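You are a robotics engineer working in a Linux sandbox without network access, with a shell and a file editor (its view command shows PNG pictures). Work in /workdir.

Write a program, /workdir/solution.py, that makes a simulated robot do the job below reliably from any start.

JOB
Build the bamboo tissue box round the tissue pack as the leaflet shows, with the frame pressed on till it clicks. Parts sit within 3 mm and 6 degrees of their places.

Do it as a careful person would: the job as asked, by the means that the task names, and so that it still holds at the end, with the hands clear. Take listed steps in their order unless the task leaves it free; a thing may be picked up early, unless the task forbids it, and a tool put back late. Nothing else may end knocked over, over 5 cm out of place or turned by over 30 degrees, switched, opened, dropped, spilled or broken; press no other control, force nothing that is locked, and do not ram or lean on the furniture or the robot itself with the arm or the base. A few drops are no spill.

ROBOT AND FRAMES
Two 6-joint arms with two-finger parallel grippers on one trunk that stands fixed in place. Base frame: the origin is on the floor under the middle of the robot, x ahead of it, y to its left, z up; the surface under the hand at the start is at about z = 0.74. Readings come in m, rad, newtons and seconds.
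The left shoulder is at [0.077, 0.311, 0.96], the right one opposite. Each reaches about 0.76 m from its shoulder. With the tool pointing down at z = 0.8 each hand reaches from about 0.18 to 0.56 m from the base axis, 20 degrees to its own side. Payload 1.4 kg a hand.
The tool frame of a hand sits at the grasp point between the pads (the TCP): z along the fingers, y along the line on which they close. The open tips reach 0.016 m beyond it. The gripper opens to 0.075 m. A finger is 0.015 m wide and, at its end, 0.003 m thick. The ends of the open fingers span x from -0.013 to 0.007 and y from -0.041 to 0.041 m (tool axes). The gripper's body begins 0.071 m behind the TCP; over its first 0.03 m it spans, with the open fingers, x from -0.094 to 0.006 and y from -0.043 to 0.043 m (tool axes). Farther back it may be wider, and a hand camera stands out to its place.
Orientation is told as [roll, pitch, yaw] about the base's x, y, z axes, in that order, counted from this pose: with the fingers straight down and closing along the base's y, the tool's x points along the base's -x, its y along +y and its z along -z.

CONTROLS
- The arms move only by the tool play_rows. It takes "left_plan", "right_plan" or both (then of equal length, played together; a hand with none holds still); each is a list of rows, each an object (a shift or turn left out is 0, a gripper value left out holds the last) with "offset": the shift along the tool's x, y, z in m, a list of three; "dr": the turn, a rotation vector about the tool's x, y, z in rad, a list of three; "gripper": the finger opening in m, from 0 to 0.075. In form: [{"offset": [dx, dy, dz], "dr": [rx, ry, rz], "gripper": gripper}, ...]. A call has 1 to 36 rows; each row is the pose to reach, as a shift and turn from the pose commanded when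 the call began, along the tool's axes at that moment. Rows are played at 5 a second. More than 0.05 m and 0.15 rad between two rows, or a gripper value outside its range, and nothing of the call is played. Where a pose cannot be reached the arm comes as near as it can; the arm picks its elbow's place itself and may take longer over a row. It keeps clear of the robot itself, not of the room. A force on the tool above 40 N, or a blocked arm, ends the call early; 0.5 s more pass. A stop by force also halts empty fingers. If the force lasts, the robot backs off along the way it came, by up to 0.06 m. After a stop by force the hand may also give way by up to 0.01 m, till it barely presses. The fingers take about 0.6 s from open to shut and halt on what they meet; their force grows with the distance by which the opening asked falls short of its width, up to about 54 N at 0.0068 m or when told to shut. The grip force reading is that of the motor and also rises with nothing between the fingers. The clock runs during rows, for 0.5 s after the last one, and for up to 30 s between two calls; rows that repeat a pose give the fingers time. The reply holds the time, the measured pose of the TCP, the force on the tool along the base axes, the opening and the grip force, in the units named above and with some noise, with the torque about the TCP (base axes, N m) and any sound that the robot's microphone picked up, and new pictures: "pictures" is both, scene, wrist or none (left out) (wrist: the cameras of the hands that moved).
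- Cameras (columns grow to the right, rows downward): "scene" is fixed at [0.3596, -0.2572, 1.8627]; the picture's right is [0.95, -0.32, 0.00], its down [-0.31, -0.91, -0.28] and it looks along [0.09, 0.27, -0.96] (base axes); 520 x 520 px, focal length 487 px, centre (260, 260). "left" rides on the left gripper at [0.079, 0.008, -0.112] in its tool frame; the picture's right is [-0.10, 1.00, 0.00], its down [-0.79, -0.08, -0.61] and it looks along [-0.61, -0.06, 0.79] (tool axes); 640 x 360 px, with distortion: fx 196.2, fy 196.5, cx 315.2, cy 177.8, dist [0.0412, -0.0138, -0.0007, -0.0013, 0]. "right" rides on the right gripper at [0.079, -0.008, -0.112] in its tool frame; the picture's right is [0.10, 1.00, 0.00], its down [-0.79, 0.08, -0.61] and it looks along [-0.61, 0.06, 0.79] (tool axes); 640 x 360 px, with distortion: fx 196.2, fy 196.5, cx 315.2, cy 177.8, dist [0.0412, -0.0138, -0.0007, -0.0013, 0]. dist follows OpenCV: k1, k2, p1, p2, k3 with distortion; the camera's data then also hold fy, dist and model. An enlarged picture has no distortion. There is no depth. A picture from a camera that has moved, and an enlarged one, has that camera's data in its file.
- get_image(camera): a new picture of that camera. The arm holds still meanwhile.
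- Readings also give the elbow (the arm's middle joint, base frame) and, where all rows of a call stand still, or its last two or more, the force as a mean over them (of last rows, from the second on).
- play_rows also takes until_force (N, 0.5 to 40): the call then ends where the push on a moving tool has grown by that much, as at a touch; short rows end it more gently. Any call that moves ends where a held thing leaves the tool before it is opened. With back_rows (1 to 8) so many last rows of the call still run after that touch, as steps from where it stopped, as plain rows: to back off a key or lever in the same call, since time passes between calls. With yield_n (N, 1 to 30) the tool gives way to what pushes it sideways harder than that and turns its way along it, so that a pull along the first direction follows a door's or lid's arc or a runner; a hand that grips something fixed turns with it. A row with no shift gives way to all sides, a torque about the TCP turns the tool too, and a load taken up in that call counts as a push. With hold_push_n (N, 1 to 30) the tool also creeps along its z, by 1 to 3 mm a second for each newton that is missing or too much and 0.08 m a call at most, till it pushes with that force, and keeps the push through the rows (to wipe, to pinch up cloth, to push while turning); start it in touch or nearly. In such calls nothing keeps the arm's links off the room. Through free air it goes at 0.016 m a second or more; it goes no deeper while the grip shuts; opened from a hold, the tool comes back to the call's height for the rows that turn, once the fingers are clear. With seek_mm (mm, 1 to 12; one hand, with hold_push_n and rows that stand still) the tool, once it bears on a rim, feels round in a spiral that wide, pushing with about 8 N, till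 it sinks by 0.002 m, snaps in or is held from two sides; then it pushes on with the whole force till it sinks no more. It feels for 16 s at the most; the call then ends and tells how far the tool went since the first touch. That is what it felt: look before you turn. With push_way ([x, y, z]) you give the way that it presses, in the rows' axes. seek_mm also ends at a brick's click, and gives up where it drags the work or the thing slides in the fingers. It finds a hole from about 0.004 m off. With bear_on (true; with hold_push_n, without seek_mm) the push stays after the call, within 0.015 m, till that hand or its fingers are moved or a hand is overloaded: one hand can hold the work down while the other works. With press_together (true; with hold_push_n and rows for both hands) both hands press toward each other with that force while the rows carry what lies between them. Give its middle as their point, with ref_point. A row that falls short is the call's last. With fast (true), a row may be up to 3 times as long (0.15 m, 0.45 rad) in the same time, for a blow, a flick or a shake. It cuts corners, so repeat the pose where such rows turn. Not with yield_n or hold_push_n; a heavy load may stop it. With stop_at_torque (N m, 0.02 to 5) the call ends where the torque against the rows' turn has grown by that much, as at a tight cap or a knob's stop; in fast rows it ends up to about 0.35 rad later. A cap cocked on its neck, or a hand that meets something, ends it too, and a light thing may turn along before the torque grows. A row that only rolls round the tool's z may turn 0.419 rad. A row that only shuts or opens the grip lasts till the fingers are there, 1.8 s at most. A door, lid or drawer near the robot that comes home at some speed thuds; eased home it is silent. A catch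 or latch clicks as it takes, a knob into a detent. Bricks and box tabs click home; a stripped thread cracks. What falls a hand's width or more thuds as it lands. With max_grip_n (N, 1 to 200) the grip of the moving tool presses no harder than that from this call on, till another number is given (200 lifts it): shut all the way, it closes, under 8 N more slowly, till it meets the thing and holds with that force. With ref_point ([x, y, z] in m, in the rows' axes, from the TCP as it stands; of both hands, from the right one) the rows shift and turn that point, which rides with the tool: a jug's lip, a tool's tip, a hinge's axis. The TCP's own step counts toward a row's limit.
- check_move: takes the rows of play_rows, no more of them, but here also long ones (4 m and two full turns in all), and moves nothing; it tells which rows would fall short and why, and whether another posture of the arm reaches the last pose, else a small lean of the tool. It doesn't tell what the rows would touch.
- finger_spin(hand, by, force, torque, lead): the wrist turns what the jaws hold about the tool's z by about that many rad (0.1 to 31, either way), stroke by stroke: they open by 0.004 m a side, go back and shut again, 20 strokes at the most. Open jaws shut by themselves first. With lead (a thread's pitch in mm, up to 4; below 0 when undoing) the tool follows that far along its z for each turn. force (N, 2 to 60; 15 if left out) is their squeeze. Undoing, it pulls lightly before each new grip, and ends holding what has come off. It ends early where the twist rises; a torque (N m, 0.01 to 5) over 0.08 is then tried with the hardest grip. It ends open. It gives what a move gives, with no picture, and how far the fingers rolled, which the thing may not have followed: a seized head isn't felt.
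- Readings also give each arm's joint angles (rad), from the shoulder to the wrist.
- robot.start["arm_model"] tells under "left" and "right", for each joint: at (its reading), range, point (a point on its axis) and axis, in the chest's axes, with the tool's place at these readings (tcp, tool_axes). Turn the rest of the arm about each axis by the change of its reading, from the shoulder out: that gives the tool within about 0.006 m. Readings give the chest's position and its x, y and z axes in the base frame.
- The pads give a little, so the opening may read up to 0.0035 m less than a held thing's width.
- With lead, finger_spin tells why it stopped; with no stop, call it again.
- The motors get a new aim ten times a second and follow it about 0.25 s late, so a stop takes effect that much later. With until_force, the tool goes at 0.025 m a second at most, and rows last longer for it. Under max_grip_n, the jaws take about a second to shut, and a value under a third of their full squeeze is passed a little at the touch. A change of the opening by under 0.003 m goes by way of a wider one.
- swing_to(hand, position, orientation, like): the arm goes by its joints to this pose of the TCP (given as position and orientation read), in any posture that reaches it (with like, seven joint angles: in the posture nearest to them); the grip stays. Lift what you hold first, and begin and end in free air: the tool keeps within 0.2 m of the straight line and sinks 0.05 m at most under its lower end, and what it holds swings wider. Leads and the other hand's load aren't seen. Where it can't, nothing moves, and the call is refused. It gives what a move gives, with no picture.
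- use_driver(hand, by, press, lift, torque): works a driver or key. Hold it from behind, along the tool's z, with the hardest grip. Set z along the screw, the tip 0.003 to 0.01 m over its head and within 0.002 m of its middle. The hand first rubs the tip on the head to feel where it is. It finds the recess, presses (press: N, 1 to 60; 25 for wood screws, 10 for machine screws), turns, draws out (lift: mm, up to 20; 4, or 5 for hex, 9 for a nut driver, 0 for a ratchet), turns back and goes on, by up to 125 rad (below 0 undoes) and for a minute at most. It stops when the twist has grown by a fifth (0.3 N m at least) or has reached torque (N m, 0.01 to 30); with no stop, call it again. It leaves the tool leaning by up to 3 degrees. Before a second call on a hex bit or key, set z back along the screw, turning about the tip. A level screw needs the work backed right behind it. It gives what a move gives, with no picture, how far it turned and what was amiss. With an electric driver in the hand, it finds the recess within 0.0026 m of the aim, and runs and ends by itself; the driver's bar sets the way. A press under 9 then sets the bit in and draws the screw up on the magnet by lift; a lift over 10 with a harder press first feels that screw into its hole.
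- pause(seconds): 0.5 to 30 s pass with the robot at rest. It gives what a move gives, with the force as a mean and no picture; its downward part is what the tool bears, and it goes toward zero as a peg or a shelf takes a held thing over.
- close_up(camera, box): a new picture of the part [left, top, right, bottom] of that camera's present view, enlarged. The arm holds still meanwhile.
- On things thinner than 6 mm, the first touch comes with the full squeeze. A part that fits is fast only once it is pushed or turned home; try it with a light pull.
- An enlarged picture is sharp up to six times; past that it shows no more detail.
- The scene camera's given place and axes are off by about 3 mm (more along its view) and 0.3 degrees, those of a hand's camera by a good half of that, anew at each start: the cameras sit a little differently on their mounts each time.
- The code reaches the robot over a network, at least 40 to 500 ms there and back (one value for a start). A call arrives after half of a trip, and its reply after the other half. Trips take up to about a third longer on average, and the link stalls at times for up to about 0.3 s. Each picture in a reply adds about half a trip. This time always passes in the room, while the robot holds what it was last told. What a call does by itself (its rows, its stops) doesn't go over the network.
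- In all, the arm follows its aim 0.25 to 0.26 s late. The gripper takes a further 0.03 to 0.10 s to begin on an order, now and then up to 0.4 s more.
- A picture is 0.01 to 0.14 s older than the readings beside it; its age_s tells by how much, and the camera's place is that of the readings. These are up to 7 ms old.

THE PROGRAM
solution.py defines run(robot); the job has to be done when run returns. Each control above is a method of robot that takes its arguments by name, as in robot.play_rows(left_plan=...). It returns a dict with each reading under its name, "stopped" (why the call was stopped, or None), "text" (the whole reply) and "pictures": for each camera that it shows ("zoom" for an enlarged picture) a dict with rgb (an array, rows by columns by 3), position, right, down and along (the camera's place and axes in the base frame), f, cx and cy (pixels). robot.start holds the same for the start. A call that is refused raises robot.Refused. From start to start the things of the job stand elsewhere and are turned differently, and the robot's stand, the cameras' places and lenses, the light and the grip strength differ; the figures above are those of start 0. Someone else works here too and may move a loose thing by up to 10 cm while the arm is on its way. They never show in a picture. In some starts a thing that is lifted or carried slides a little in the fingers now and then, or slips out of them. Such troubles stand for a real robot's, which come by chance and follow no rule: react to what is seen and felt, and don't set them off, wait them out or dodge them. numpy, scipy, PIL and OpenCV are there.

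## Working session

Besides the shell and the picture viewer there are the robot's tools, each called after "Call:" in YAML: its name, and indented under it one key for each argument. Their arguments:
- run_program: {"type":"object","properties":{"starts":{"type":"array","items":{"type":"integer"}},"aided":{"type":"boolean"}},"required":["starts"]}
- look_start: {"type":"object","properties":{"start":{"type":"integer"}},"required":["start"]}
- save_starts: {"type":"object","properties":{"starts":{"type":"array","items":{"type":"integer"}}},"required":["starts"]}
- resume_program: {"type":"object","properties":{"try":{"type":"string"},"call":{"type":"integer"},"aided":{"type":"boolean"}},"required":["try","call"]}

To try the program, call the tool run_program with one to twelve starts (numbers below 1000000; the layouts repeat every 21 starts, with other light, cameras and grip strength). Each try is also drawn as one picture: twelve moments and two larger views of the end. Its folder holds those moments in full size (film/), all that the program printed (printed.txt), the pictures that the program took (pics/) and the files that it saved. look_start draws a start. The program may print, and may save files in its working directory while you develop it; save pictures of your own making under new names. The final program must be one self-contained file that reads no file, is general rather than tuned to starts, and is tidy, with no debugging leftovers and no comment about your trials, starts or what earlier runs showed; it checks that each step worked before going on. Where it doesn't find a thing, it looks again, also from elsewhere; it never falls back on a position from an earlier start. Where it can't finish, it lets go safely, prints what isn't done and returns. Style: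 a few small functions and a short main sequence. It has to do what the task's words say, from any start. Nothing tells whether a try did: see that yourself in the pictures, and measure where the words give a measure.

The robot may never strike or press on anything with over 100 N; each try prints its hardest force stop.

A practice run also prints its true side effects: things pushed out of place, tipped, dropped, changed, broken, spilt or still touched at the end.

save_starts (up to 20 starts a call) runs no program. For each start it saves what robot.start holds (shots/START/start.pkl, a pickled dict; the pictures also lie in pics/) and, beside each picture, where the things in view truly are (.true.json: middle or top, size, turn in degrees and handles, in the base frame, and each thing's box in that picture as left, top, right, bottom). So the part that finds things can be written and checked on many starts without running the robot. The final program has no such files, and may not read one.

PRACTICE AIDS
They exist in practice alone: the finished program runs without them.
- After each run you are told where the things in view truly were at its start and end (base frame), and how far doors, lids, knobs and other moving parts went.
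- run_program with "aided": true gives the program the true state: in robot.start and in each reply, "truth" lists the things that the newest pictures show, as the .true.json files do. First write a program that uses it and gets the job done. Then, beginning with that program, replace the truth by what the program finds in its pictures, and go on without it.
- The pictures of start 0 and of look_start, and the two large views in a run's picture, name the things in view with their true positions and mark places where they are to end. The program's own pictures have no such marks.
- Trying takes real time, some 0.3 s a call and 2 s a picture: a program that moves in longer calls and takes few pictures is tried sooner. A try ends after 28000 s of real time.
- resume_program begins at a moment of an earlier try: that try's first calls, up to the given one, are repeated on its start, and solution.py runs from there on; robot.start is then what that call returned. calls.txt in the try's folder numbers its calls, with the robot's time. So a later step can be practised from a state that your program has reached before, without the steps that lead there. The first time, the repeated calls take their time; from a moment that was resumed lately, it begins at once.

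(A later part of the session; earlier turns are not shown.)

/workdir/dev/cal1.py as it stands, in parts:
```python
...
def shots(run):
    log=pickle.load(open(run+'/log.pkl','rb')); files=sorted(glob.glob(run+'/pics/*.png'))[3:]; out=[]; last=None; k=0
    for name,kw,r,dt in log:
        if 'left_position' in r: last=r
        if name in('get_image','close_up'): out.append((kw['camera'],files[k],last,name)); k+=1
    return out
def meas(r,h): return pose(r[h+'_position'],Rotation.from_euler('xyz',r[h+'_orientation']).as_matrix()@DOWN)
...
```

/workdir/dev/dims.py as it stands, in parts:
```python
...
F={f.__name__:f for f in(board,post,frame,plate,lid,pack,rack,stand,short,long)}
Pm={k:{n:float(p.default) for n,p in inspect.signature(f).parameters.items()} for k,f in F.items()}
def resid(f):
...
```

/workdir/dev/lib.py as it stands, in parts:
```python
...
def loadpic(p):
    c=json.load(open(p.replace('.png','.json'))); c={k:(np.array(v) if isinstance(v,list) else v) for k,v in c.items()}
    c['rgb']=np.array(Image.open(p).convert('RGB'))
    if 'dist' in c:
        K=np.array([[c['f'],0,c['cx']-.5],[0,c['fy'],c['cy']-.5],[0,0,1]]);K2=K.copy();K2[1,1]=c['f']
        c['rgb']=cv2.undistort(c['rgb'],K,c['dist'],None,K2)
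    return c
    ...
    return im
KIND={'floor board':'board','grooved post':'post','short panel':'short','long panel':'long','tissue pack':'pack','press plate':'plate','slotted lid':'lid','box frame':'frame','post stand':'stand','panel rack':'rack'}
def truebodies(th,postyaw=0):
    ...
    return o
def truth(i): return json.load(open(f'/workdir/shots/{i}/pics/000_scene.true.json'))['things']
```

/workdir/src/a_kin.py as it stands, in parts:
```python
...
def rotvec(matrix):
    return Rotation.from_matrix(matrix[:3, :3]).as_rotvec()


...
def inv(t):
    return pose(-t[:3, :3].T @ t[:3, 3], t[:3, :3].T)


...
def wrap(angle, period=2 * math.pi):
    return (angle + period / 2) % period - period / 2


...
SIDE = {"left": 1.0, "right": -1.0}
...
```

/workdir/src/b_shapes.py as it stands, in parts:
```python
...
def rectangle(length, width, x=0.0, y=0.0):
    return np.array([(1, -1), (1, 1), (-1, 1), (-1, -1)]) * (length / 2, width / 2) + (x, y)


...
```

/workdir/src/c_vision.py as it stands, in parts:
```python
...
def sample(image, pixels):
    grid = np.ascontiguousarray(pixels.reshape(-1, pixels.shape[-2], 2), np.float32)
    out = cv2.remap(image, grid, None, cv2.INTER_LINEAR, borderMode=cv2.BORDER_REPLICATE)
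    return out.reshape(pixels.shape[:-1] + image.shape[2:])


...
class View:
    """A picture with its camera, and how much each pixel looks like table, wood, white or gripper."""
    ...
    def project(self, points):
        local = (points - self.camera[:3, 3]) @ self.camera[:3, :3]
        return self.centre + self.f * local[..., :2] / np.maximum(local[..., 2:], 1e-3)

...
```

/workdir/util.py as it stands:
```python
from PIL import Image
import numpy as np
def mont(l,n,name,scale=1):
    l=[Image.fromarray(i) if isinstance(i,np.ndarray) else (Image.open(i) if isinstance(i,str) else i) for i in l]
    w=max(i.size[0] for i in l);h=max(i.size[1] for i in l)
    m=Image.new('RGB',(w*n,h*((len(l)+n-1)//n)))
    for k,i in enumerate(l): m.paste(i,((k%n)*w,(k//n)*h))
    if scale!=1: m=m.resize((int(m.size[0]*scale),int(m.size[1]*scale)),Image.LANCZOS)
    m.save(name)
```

```bash
cd /workdir; export OMP_NUM_THREADS=1 OPENBLAS_NUM_THREADS=1; sed -i 's/n:float(p.default) for/n:float(p.default)+0.0137*(1+i*.37) for i,(/; s/i,( n,p in inspect.signature(f).parameters.items()/i,(n,p) in enumerate(inspect.signature(f).parameters.items())/' dev/dims.py; grep -n "^Pm" dev/dims.py; time python3 dev/dims.py
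```

```text
31:Pm={k:{n:float(p.default)+0.0137*(1+i*.37) for i,(n,p) in enumerate(inspect.signature(f).parameters.items())} for k,f in F.items()}
board {'L': 149.83, 'W': 119.93, 'H': 13.37, 'sx': 63.98, 'sy': 49.04, 's': 10.69, 'rl': 69.4, 'ry': 33.08, 'rw': 5.79, 'rh': 21.91}
post {'w': 19.74, 'H': 74.01, 'g': 5.48, 'd': 3.46, 'pd': 7.63, 'go': -0.03}
frame {'L': 150.08, 'W': 119.93, 'H': 11.23, 'l': 108.42, 'w': 78.13, 'x': 64.15, 'y': 49.02, 'd': 9.79}
plate {'L': 99.72, 'W': 55.68, 'H': 9.25, 'a': 64.57, 'b': 28.44}
lid {'L': 121.99, 'W': 91.83, 'lo': 6.41, 'H': 13.26, 'a': 64.54, 'b': 28.39}
pack {'L': 103.24, 'W': 57.64, 'H': 47.96}
rack {'L': 132.15, 'W': 160.46, 'H': 18.59, 'sl': 122.41, 'sw': 5.69, 'a': 21.03, 'b': 63.15}
stand {'L': 220.51, 'W': 50.05, 'H': 16.86}
short {'L': 86.47, 't': 3.8, 'H': 72.89}
long {'L': 116.54, 't': 3.96, 'H': 73.31}
real	0m37.023s
user	0m36.308s
sys	0m2.316s
```

```bash
cd /workdir; export OMP_NUM_THREADS=1 OPENBLAS_NUM_THREADS=1; cat > dev/tab.py <<'E'
exec(open('dev/lib.py').read())
for i in range(20):
    s=f'{i:2d} '
    for t in truth(i):
        k=KIND.get(t['name'])
        if k in('board','pack','plate','lid','frame','rack','stand'):
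            c=np.array(t['centre'][:2]); h=min(SIDE,key=lambda h:np.linalg.norm(c-(.06,.3*SIDE[h]))); d=c-(.06,.3*SIDE[h])
            rel=math.degrees(wrap(math.radians(t['yaw'])-math.atan2(d[1],d[0]),math.pi))
            s+=f'{k} {h[0].upper()}{np.linalg.norm(d):.3f} {rel:4.0f}| '
    print(s)
E
python3 dev/tab.py; python3 - <<'E'
import sys; sys.path[:0]=['/workdir']
from util import *
import numpy as np, json, cv2
ims=[]
for i in range(20):
    im=np.full((440,330,3),255,'u1')
    def px(p): return (int((p[0]-.05)*400),int((.55-p[1])*400))
    for s in(-1,1):
        for r in(.5,.66): cv2.circle(im,px((.06,.3*s)),int(r*400),(200,200,200),1)
    for t in json.load(open(f'shots/{i}/pics/000_scene.true.json'))['things']:
        a=np.radians(t['yaw']);R=np.array([[np.cos(a),-np.sin(a)],[np.sin(a),np.cos(a)]])
        P=np.array([px(np.array(t['centre'][:2])+R@(np.array(t['size'][:2])/2*c)) for c in[(1,1),(1,-1),(-1,-1),(-1,1)]])
        col={'floor board':(0,150,0),'tissue pack':(0,0,255),'press plate':(200,0,200),'slotted lid':(255,120,0),'box frame':(255,0,0)}.get(t['name'],(0,0,0))
        cv2.polylines(im,[P],True,col,1,cv2.LINE_AA)
    cv2.putText(im,str(i),(5,20),0,.7,(0,0,0),2); cv2.rectangle(im,(0,0),(329,439),(0,0,0),1)
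    ims.append(im)
mont(ims,5,'pics/layouts.png')
E
```

```text
 0 board L0.541    3| pack L0.680  -52| plate L0.496   -9| lid R0.724  -53| frame R0.509    2| stand L0.368  -72| rack R0.478   50| 
 1 board R0.606   85| pack R0.708   72| plate L0.691    7| lid L0.652  -80| frame R0.533  -74| rack R0.422   81| stand L0.411  -89| 
 2 board R0.480  -47| pack R0.638   33| plate L0.653  -75| lid L0.737  -69| frame R0.534  -25| rack R0.406  -84| stand L0.501   66| 
 3 board L0.432   40| pack L0.577   82| plate L0.527    1| lid L0.690  -17| frame R0.484   20| stand L0.339   61| rack R0.489   70| 
 4 board L0.412  -27| pack L0.334   -7| plate L0.675  -57| lid L0.614  -85| frame R0.444   84| rack R0.586   46| stand L0.476   90| 
 5 board L0.450   84| pack L0.574   64| plate L0.479   65| lid L0.619  -83| frame R0.486    6| stand L0.337  -75| 
 6 board R0.407  -13| pack L0.619   62| plate L0.547   -6| lid R0.620  -47| frame R0.414  -45| rack R0.415  -82| stand L0.381  -86| 
 7 board L0.448   66| pack R0.607   70| plate L0.661  -83| lid L0.727  -40| frame R0.704   78| stand L0.409  -68| rack R0.464  -81| 
 8 board L0.703   44| pack L0.520   78| plate R0.427  -62| lid R0.704  -37| frame R0.399   84| stand L0.433  -86| 
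 9 board L0.520   19| pack L0.646  -83| plate L0.626  -19| lid L0.509   71| frame R0.429   46| stand L0.304   73| rack R0.495   69| 
10 board L0.383   41| pack L0.540  -83| plate L0.601   32| lid L0.545  -79| frame R0.427   80| stand L0.348  -57| rack R0.499   66| 
11 board L0.405  -33| pack L0.478  -24| plate L0.641  -67| lid L0.509   -0| frame R0.548   15| stand L0.336   75| rack R0.551   71| 
12 board R0.381  -63| pack L0.606  -38| plate L0.468   62| lid L0.630  -74| frame R0.558  -77| rack R0.502   80| stand L0.456  -67| 
13 board R0.458  -13| pack L0.330  -10| plate L0.699  -74| lid L0.653  -65| frame R0.523   -2| rack R0.440   87| stand L0.473  -36| 
14 board R0.423   61| pack L0.388  -19| plate L0.486   87| lid L0.594   84| frame R0.489   21| rack R0.578  -83| stand L0.407   84| 
15 board R0.462    4| pack R0.672   26| plate L0.356   -2| lid L0.704   85| frame R0.402   20| rack R0.396  -80| stand L0.513  -57| 
16 board L0.549   -5| pack L0.373  -67| plate L0.654   19| lid L0.743  -63| frame R0.507  -87| stand L0.397   71| rack R0.515   64| 
17 board R0.624  -88| pack L0.518  -32| plate L0.634  -13| lid L0.665  -75| frame R0.434   35| rack R0.459   76| stand L0.370   74| 
18 board L0.446  -80| pack L0.623  -19| plate L0.582   59| lid L0.623   83| frame R0.522  -37| rack R0.499   66| stand L0.442   89| 
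19 board L0.581  -55| pack L0.421   66| plate L0.337  -70| lid L0.581  -78| frame R0.380   38| rack R0.521   62| stand L0.419   87| 
```

View /workdir/pics/layouts.png

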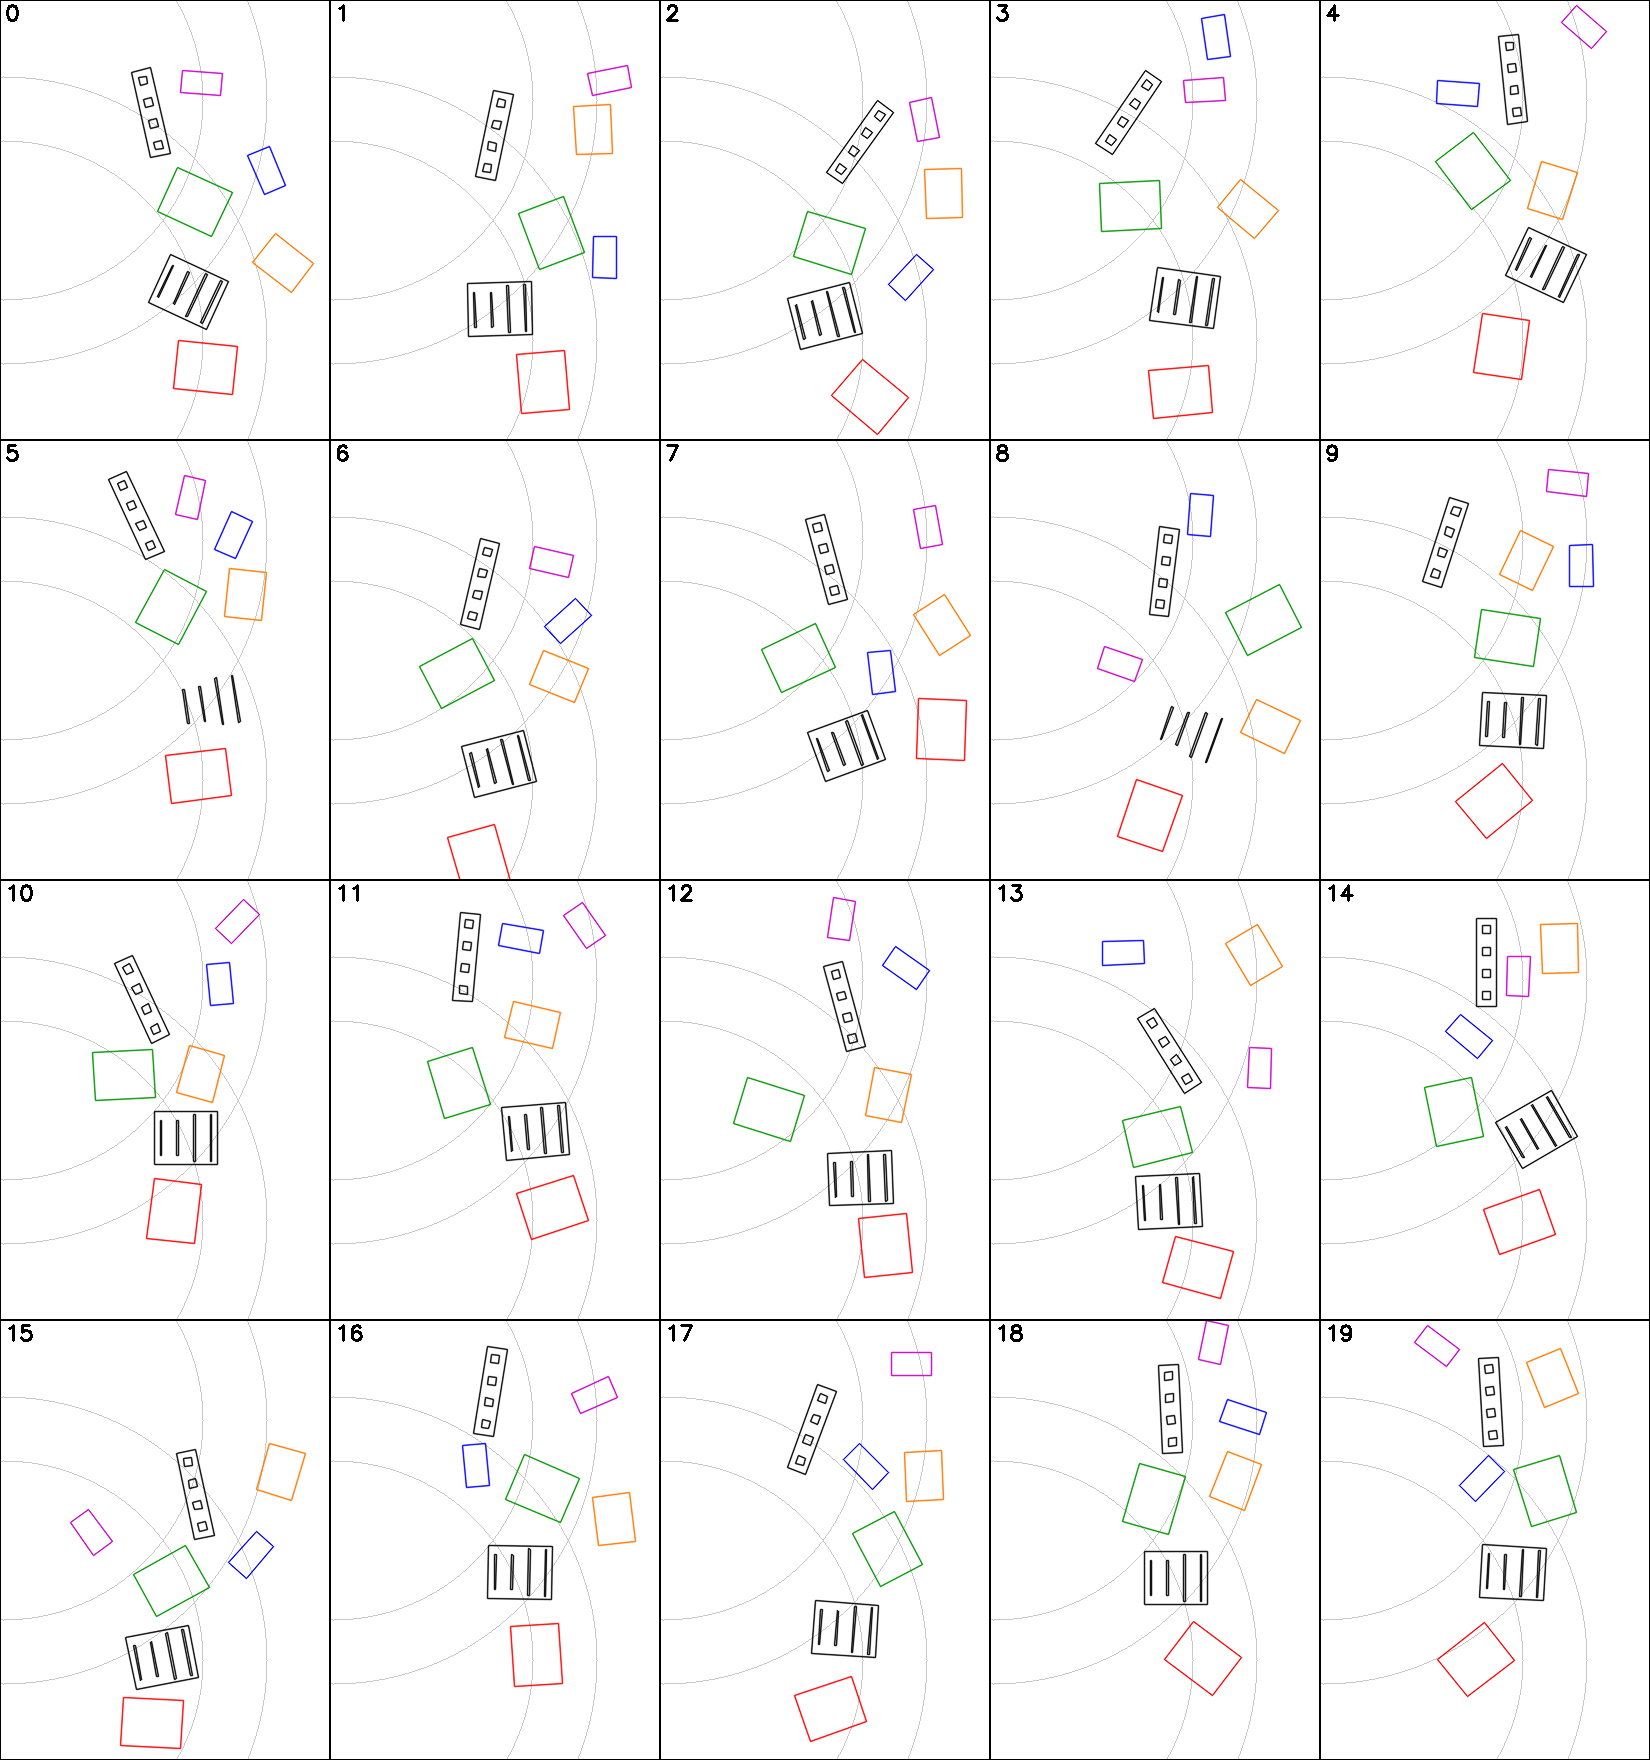

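```bash
cd /workdir; export OMP_NUM_THREADS=1 OPENBLAS_NUM_THREADS=1; cat > dev/fing2.py <<'E'
__name__='x'
exec(open('dev/cal1.py').read())
ims=[]
for st in (10,3,7):
  for cam,fn,r,name in shots(f'runs/005_start{st}'):
    if cam=='scene': continue
    v=View(loadpic(fn))
    if v.f<400: continue
    T=meas(r,cam); gap=r[cam+'_finger_gap']
    if gap<.01: continue
    print(st,cam,gap,v.f,v.rgb.shape,(inv(T)@v.camera)[:3,3]*1000,np.degrees(rotvec(inv(T)@v.camera)))
    ims.append(np.clip(v.rgb*1.8,0,255).astype('u1'))
mont(ims,2,'pics/m1.png')
E
python3 dev/fing2.py; cat runs/005_start10/pics/011_zoom.json; python3 -c "
import pickle
l=pickle.load(open('runs/005_start10/log.pkl','rb'))
for n,k,r,dt in l[8:14]: print(n,k,{a:b for a,b in r.items() if a!='truth'})"
```

```text
10 left 0.0749 894.4 (358, 640, 3) [  77.755    7.49  -113.485] [-28.468 -31.458  91.669]
10 right 0.075 894.4 (358, 640, 3) [  78.92    -7.457 -113.285] [-30.619 -27.691  81.066]
3 left 0.0748 894.4 (358, 640, 3) [  79.941    8.098 -113.024] [-28.52  -31.366  91.699]
3 right 0.0752 894.4 (358, 640, 3) [  78.847   -7.772 -113.22 ] [-30.544 -27.705  81.066]
7 left 0.0751 894.4 (358, 640, 3) [  80.098    8.474 -113.108] [-28.468 -31.475  91.741]
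7 right 0.0749 894.4 (358, 640, 3) [  78.738   -8.036 -113.127] [-30.623 -27.693  81.125]
{"position": [0.1117, 0.4889, 1.0635], "right": [-0.7867, 0.6174, 0.0009], "down": [0.4881, 0.6212, 0.6131], "along": [0.3779, 0.4828, -0.79], "f": 894.4, "cx": 320.4, "cy": 261.8, "age_s": 0.099}close_up {'camera': 'scene', 'box': [171, 281, 271, 381]} {'stopped': None, 'text': '5.20 times; it has an f, cx and cy of its own', '5.20 times; it has an f, cx and cy of its own': ''}
play_rows {'left_plan': [{'offset': [0.0, 0.0, 0.0], 'dr': [0.0, 0.0, 0.0], 'gripper': 0.075}]} {'stopped': None, 'text': "time: 5.5\nleft_position: [0.1597, 0.5505, 0.95]\nleft_orientation: [0.002, 0.0, 1.002]\nleft_force: [0.2, 1.9, 1.0]\nleft_mean force: [0.54, 0.84, 0.17]\nleft_wrist_torque: [0.01, 0.03, 0.02]\nleft_finger_gap: 0.0749\nleft_gripper_force: 0.1\nleft_joint angles: [-1.164, 0.161, 0.0, 1.77, 1.21, 1.573, -0.162]\nleft_elbow: [0.085, 0.3604, 1.2219]\nright_position: [0.1597, -0.5501, 0.9501]\nright_orientation: [-0.004, 0.002, -1.002]\nright_force: [-0.4, -1.7, 0.2]\nright_mean force: [0.42, -1.35, 0.42]\nright_wrist_torque: [0.0, 0.0, -0.04]\nright_finger_gap: 0.075\nright_gripper_force: 0.1\nright_joint angles: [-1.162, 0.162, 0.0, 1.77, 1.211, 1.574, -0.162]\nright_elbow: [0.0885, -0.3555, 1.2207]\nleft joints allow a turn about the tool's z of: [1.92, -2.269]\nchest position: [0.0, -0.0001, 0.96]\nchest axes: [[1.0, 0.0, 0.0], [0.0, 1.0, 0.0], [0.0, 0.0, 1.0]]", 'time': 5.5, 'left_position': [0.1597, 0.5505, 0.95], 'left_orientation': [0.002, 0.0, 1.002], 'left_force': [0.2, 1.9, 1.0], 'left_mean force': [0.54, 0.84, 0.17], 'left_wrist_torque': [0.01, 0.03, 0.02], 'left_finger_gap': 0.0749, 'left_gripper_force': 0.1, 'left_joint angles': [-1.164, 0.161, 0.0, 1.77, 1.21, 1.573, -0.162], 'left_elbow':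 [0.085, 0.3604, 1.2219], 'right_position': [0.1597, -0.5501, 0.9501], 'right_orientation': [-0.004, 0.002, -1.002], 'right_force': [-0.4, -1.7, 0.2], 'right_mean force': [0.42, -1.35, 0.42], 'right_wrist_torque': [0.0, 0.0, -0.04], 'right_finger_gap': 0.075, 'right_gripper_force': 0.1, 'right_joint angles': [-1.162, 0.162, 0.0, 1.77, 1.211, 1.574, -0.162], 'right_elbow': [0.0885, -0.3555, 1.2207], "left joints allow a turn about the tool's z of": [1.92, -2.269], 'chest position': [0.0, -0.0001, 0.96], 'chest axes': [[1.0, 0.0, 0.0], [0.0, 1.0, 0.0], [0.0, 0.0, 1.0]]}
close_up {'camera': 'left', 'box': [245, 120, 385, 199]} {'stopped': None, 'text': '4.56 times; it has an f, cx and cy of its own', '4.56 times; it has an f, cx and cy of its own': ''}
play_rows {'left_plan': [{'offset': [0.0, 0.0, 0.0], 'dr': [0.0, 0.0, 0.0], 'gripper': 0.0}]} {'stopped': None, 'text': "time: 7.0\nleft_position: [0.1597, 0.5497, 0.95]\nleft_orientation: [0.003, 0.0, 1.002]\nleft_force: [0.9, 1.1, 0.4]\nleft_mean force: [0.22, 1.45, 0.37]\nleft_wrist_torque: [0.0, -0.02, 0.0]\nleft_finger_gap: 0.0001\nleft_gripper_force: 35.4\nleft_joint angles: [-1.162, 0.159, 0.0, 1.773, 1.21, 1.574, -0.161]\nleft_elbow: [0.085, 0.3604, 1.2219]\nright_position: [0.1597, -0.5501, 0.9501]\nright_orientation: [-0.004, 0.002, -1.002]\nright_force: [0.4, -1.3, -0.3]\nright_mean force: [0.22, -1.46, 0.22]\nright_wrist_torque: [-0.01, 0.01, -0.03]\nright_finger_gap: 0.075\nright_gripper_force: 0.0\nright_joint angles: [-1.162, 0.162, 0.0, 1.77, 1.211, 1.574, -0.162]\nright_elbow: [0.0885, -0.3555, 1.2207]\nleft joints allow a turn about the tool's z of: [1.92, -2.269]\nchest position: [0.0, -0.0001, 0.96]\nchest axes: [[1.0, 0.0, 0.0], [0.0, 1.0, 0.0], [0.0, 0.0, 1.0]]", 'time': 7.0, 'left_position': [0.1597, 0.5497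, 0.95], 'left_orientation': [0.003, 0.0, 1.002], 'left_force': [0.9, 1.1, 0.4], 'left_mean force': [0.22, 1.45, 0.37], 'left_wrist_torque': [0.0, -0.02, 0.0], 'left_finger_gap': 0.0001, 'left_gripper_force': 35.4, 'left_joint angles': [-1.162, 0.159, 0.0, 1.773, 1.21, 1.574, -0.161], 'left_elbow': [0.085, 0.3604, 1.2219], 'right_position': [0.1597, -0.5501, 0.9501], 'right_orientation': [-0.004, 0.002, -1.002], 'right_force': [0.4, -1.3, -0.3], 'right_mean force': [0.22, -1.46, 0.22], 'right_wrist_torque': [-0.01, 0.01, -0.03], 'right_finger_gap': 0.075, 'right_gripper_force': 0.0, 'right_joint angles': [-1.162, 0.162, 0.0, 1.77, 1.211, 1.574, -0.162], 'right_elbow': [0.0885, -0.3555, 1.2207], "left joints allow a turn about the tool's z of": [1.92, -2.269], 'chest position': [0.0, -0.0001, 0.96], 'chest axes': [[1.0, 0.0, 0.0], [0.0, 1.0, 0.0], [0.0, 0.0, 1.0]]}
close_up {'camera': 'left', 'box': [245, 120, 385, 199]} {'stopped': None, 'text': '4.56 times; it has an f, cx and cy of its own', '4.56 times; it has an f, cx and cy of its own': ''}
play_rows {'left_plan': [{'offset': [0.0, 0.0, 0.0], 'dr': [0.0, 0.0, 0.0], 'gripper': 0.02}]} {'stopped': None, 'text': "time: 8.2\nleft_position: [0.1597, 0.5498, 0.95]\nleft_orientation: [0.003, 0.0, 1.002]\nleft_force: [0.1, -0.1, -0.2]\nleft_mean force: [-0.26, 0.42, -0.1]\nleft_wrist_torque: [-0.02, -0.01, -0.01]\nleft_finger_gap: 0.02\nleft_gripper_force: 0.1\nleft_joint angles: [-1.162, 0.161, 0.0, 1.773, 1.21, 1.574, -0.161]\nleft_elbow: [0.085, 0.3604, 1.2219]\nright_position: [0.1597, -0.5501, 0.9501]\nright_orientation: [-0.004, 0.002, -1.002]\nright_force: [0.4, -1.4, 0.1]\nright_mean force: [0.49, -1.08, 0.14]\nright_wrist_torque: [-0.01, 0.0, 0.0]\nright_finger_gap: 0.075\nright_gripper_force: 0.1\nright_joint angles: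 [-1.162, 0.162, 0.0, 1.77, 1.211, 1.574, -0.162]\nright_elbow: [0.0885, -0.3555, 1.2207]\nleft joints allow a turn about the tool's z of: [1.92, -2.269]\nchest position: [0.0, -0.0001, 0.96]\nchest axes: [[1.0, 0.0, 0.0], [0.0, 1.0, 0.0], [0.0, 0.0, 1.0]]", 'time': 8.2, 'left_position': [0.1597, 0.5498, 0.95], 'left_orientation': [0.003, 0.0, 1.002], 'left_force': [0.1, -0.1, -0.2], 'left_mean force': [-0.26, 0.42, -0.1], 'left_wrist_torque': [-0.02, -0.01, -0.01], 'left_finger_gap': 0.02, 'left_gripper_force': 0.1, 'left_joint angles': [-1.162, 0.161, 0.0, 1.773, 1.21, 1.574, -0.161], 'left_elbow': [0.085, 0.3604, 1.2219], 'right_position': [0.1597, -0.5501, 0.9501], 'right_orientation': [-0.004, 0.002, -1.002], 'right_force': [0.4, -1.4, 0.1], 'right_mean force': [0.49, -1.08, 0.14], 'right_wrist_torque': [-0.01, 0.0, 0.0], 'right_finger_gap': 0.075, 'right_gripper_force': 0.1, 'right_joint angles': [-1.162, 0.162, 0.0, 1.77, 1.211, 1.574, -0.162], 'right_elbow': [0.0885, -0.3555, 1.2207], "left joints allow a turn about the tool's z of": [1.92, -2.269], 'chest position': [0.0, -0.0001, 0.96], 'chest axes': [[1.0, 0.0, 0.0], [0.0, 1.0, 0.0], [0.0, 0.0, 1.0]]}
```

View /workdir/pics/m1.png

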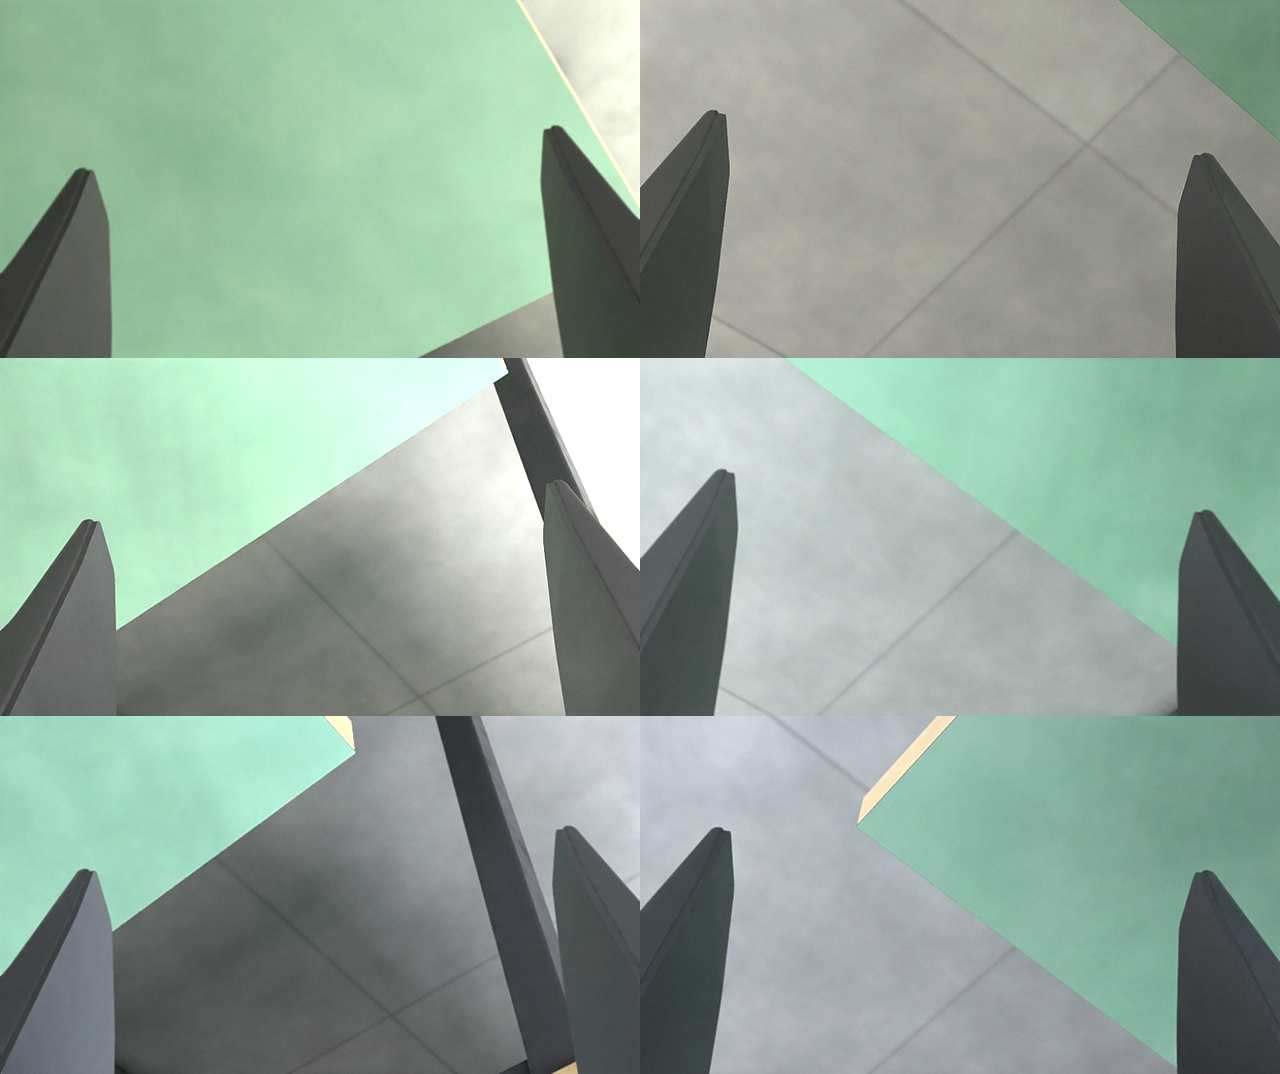

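```bash
cd /workdir; export OMP_NUM_THREADS=1 OPENBLAS_NUM_THREADS=1; cat > dev/fing3.py <<'E'
__name__='x'
exec(open('dev/cal1.py').read())
ims=[];ims2=[]
for st in (10,3,7):
  for cam,fn,r,name in shots(f'runs/005_start{st}'):
    if cam=='scene': continue
    v=View(loadpic(fn))
    if v.f<400: continue
    T=meas(r,cam); gap=r[cam+'_finger_gap']
    if gap<.01: continue
    v.camera=inv(T)@v.camera
    for s in(-1,1):
        zz,xx=np.meshgrid(np.arange(-20,22,.2),np.arange(12,-32,-.2),indexing='ij')
        P=np.dstack([xx,0*xx+s*gap*500,zz])/1000
        a=np.clip(sample(v.smooth,v.project(P))*2,0,255).astype('u1').copy()
        f=lambda x,z:(int((12-x)*5*16),int((z+20)*5*16))
        cv2.polylines(a,[np.array([f(7,-20),f(7,16),f(-5,16),f(-29,-8)])],False,(255,0,0),1,cv2.LINE_AA,4); ims.append(a)
        zz,yy=np.meshgrid(np.arange(-20,22,.2),np.arange(-6,16,.1),indexing='ij')
        P=np.dstack([0*yy+7,s*(yy+gap*500),zz])/1000
        a=np.clip(sample(v.smooth,v.project(P))*2,0,255).astype('u1').copy()
        f=lambda y,z:(int((y+6)*10*16),int((z+20)*5*16))
        cv2.polylines(a,[np.array([f(0,-20),f(0,16),f(1.7,16),f(4.3,-6),f(9.5,-18)])],False,(255,0,0),1,cv2.LINE_AA,4); ims2.append(a)
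mont(ims+ims2,6,'pics/m1.png')
E
python3 dev/fing3.py
```

```text
(no output)
```

View /workdir/pics/m1.png

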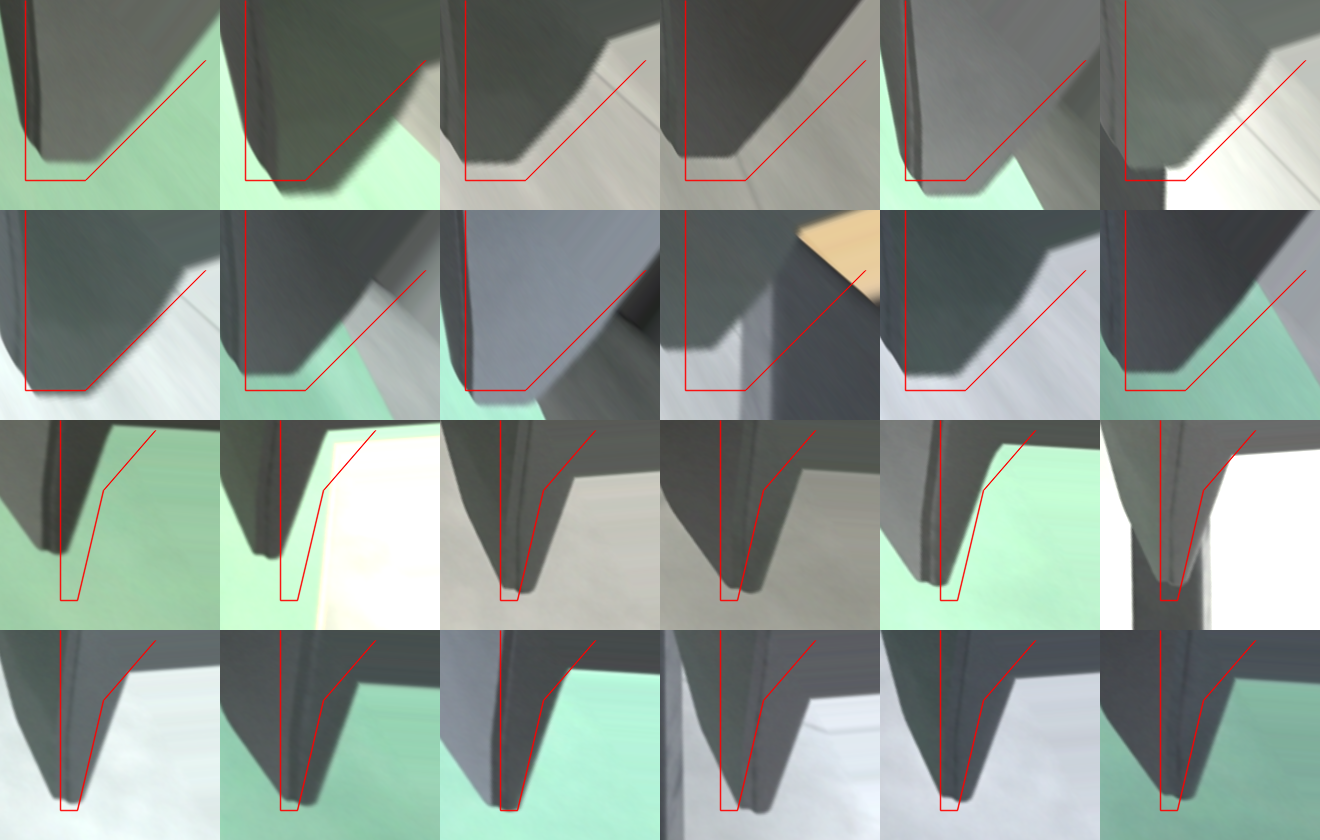

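```bash
cd /workdir; export OMP_NUM_THREADS=1 OPENBLAS_NUM_THREADS=1; cat > dev/fing4.py <<'E'
__name__='x'
exec(open('dev/cal1.py').read())
from scipy.optimize import least_squares
data=[]
for st in (10,3,7):
  for cam,fn,r,name in shots(f'runs/005_start{st}'):
    if cam=='scene': continue
    v=View(loadpic(fn))
    if v.f<400: continue
    T=meas(r,cam); gap=r[cam+'_finger_gap']
    if gap<.01: continue
    v.camera=inv(T)@v.camera; data.append((v,.075,1))
for st in range(20):
    s=pickle.load(open(f'shots/{st}/start.pkl','rb'))
    for h in SIDE:
        v=View(loadpic(f'shots/{st}/pics/000_{h}.png')); v.camera=inv(meas(s,h))@v.camera; data.append((v,.075,0))
# params: xf,xb,ztip,xs(at z=-4),t0,t1(at z=-4)
def lines(p,s,gap):
    xf,xb,zt,xs,t0,t1=p
    V=np.array([(xs,0,-4),(xb,0,zt),(xf,0,zt),(xf,t0,zt),(xf,t1,-4)])*(1,s,1)/1000+Y*s*gap/2
    P=[];D=[]
    for (a,b),n in zip(zip(V,V[1:]),(10,8,2,10)):
        P+=list(a+np.outer((np.arange(n)+1)/(n+1),b-a)); D+=[b-a]*n
    return np.array(P),np.array(D)
p=np.array([6.5,-5,16,-22,3,6.5]); off=np.zeros((len(data),3))
def proj(p,k,o):
    v,gap,_=data[k]; out=[]
    for s in(-1,1):
        P,D=lines(p,s,gap); u=v.project(P+o/1000); d=v.project(P+o/1000+D*.01)-u; d/=np.linalg.norm(d,axis=1)[:,None]
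        out.append(np.c_[u,s*d[:,::-1]*(-1,1)])
    return np.vstack(out)
for it,R in enumerate((16,10,6,4,3,3)):
    obs=[]
    for k,(v,gap,z) in enumerate(data):
        q=proj(p,k,off[k]); r=R if z else max(1.5,R/4); st=np.linspace(-r-1,r+1,61)
        g=sample(v.smooth.mean(2),q[:,None,:2]+st[:,None]*q[:,None,2:]); d=np.gradient(g,axis=1)
        sg=np.sign(np.median(g[:,-1]-g[:,0])); d=d*sg; i=d.argmax(1)
        obs.append((q[:,:2]+st[i][:,None]*q[:,2:],q[:,2:],(g[:,-1]-g[:,0])*sg>15))
    def res(x):
        o=x[6:].reshape(-1,3); r=[((proj(x[:6],k,o[k])[:,:2]-u)*n).sum(1)*w/(1 if data[k][2] else .7) for k,(u,n,w) in enumerate(obs)]
        return np.concatenate(r+[o.ravel()/1.7*.5])
    from scipy.sparse import lil_matrix
    n=len(data); S=lil_matrix((n*63,6+3*n)); S[:n*60,:6]=1
    for k in range(n): S[k*60:k*60+60,6+3*k:9+3*k]=1; S[n*60+3*k:n*60+3*k+3,6+3*k:9+3*k]=1
    s=least_squares(res,np.r_[p,off.ravel()],loss='soft_l1',f_scale=1,jac_sparsity=S,max_nfev=15); p=s.x[:6]; off=s.x[6:].reshape(-1,3)
    print(p,np.median(abs(s.fun[:360])),off.mean(0),off.std(0))
print(off[:6]); print(off[[26,27,12,13,20,21]])
ims=[]
for k in range(6):
    im=np.clip(data[k][0].rgb*1.8,0,255).astype('u1')
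    for u in proj(p,k,off[k]): cv2.circle(im,tuple((u[:2]*16).astype(int)),20,(255,0,0),-1,cv2.LINE_AA,4)
    ims.append(im[90:])
mont(ims,2,'pics/m1.png')
E
time python3 dev/fing4.py
```

```text
[  6.233  -4.848  14.196 -20.63    2.914   6.226] 0.23668789287194297 [ 0.008  0.038 -0.066] [1.67  1.077 1.898]
[  6.433  -4.865  14.167 -20.584   2.809   6.023] 0.29633418734344225 [-0.032  0.037  0.063] [1.671 1.072 1.88 ]
[  6.431  -4.79   14.171 -20.713   2.815   6.035] 0.27454305790018685 [-0.04   0.026  0.044] [1.668 1.07  1.892]
[  6.437  -4.897  14.17  -20.647   2.791   6.054] 0.25641408397647486 [-0.04   0.028  0.043] [1.66  1.074 1.86 ]
[  6.451  -4.957  14.144 -20.589   2.766   6.037] 0.2465409571429788 [-0.04   0.025  0.041] [1.657 1.064 1.834]
[  6.446  -4.95   14.168 -20.552   2.758   6.026] 0.2644247583500512 [-0.039  0.029  0.041] [1.659 1.079 1.865]
[[-4.113 -0.758  0.761]
 [ 2.     0.148 -2.307]
 [-1.817  0.722  3.113]
 [ 0.825  0.603  0.002]
 [ 1.634  1.645  0.1  ]
 [ 1.185  0.044 -1.354]]
[[-3.452  0.539  0.101]
 [ 2.171 -0.216 -3.332]
 [-2.286 -0.616  2.525]
 [ 1.254  0.357 -0.573]
 [ 1.606  0.638  0.017]
 [ 1.344  0.002 -1.961]]
real	0m25.016s
user	0m19.885s
sys	0m5.103s
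```

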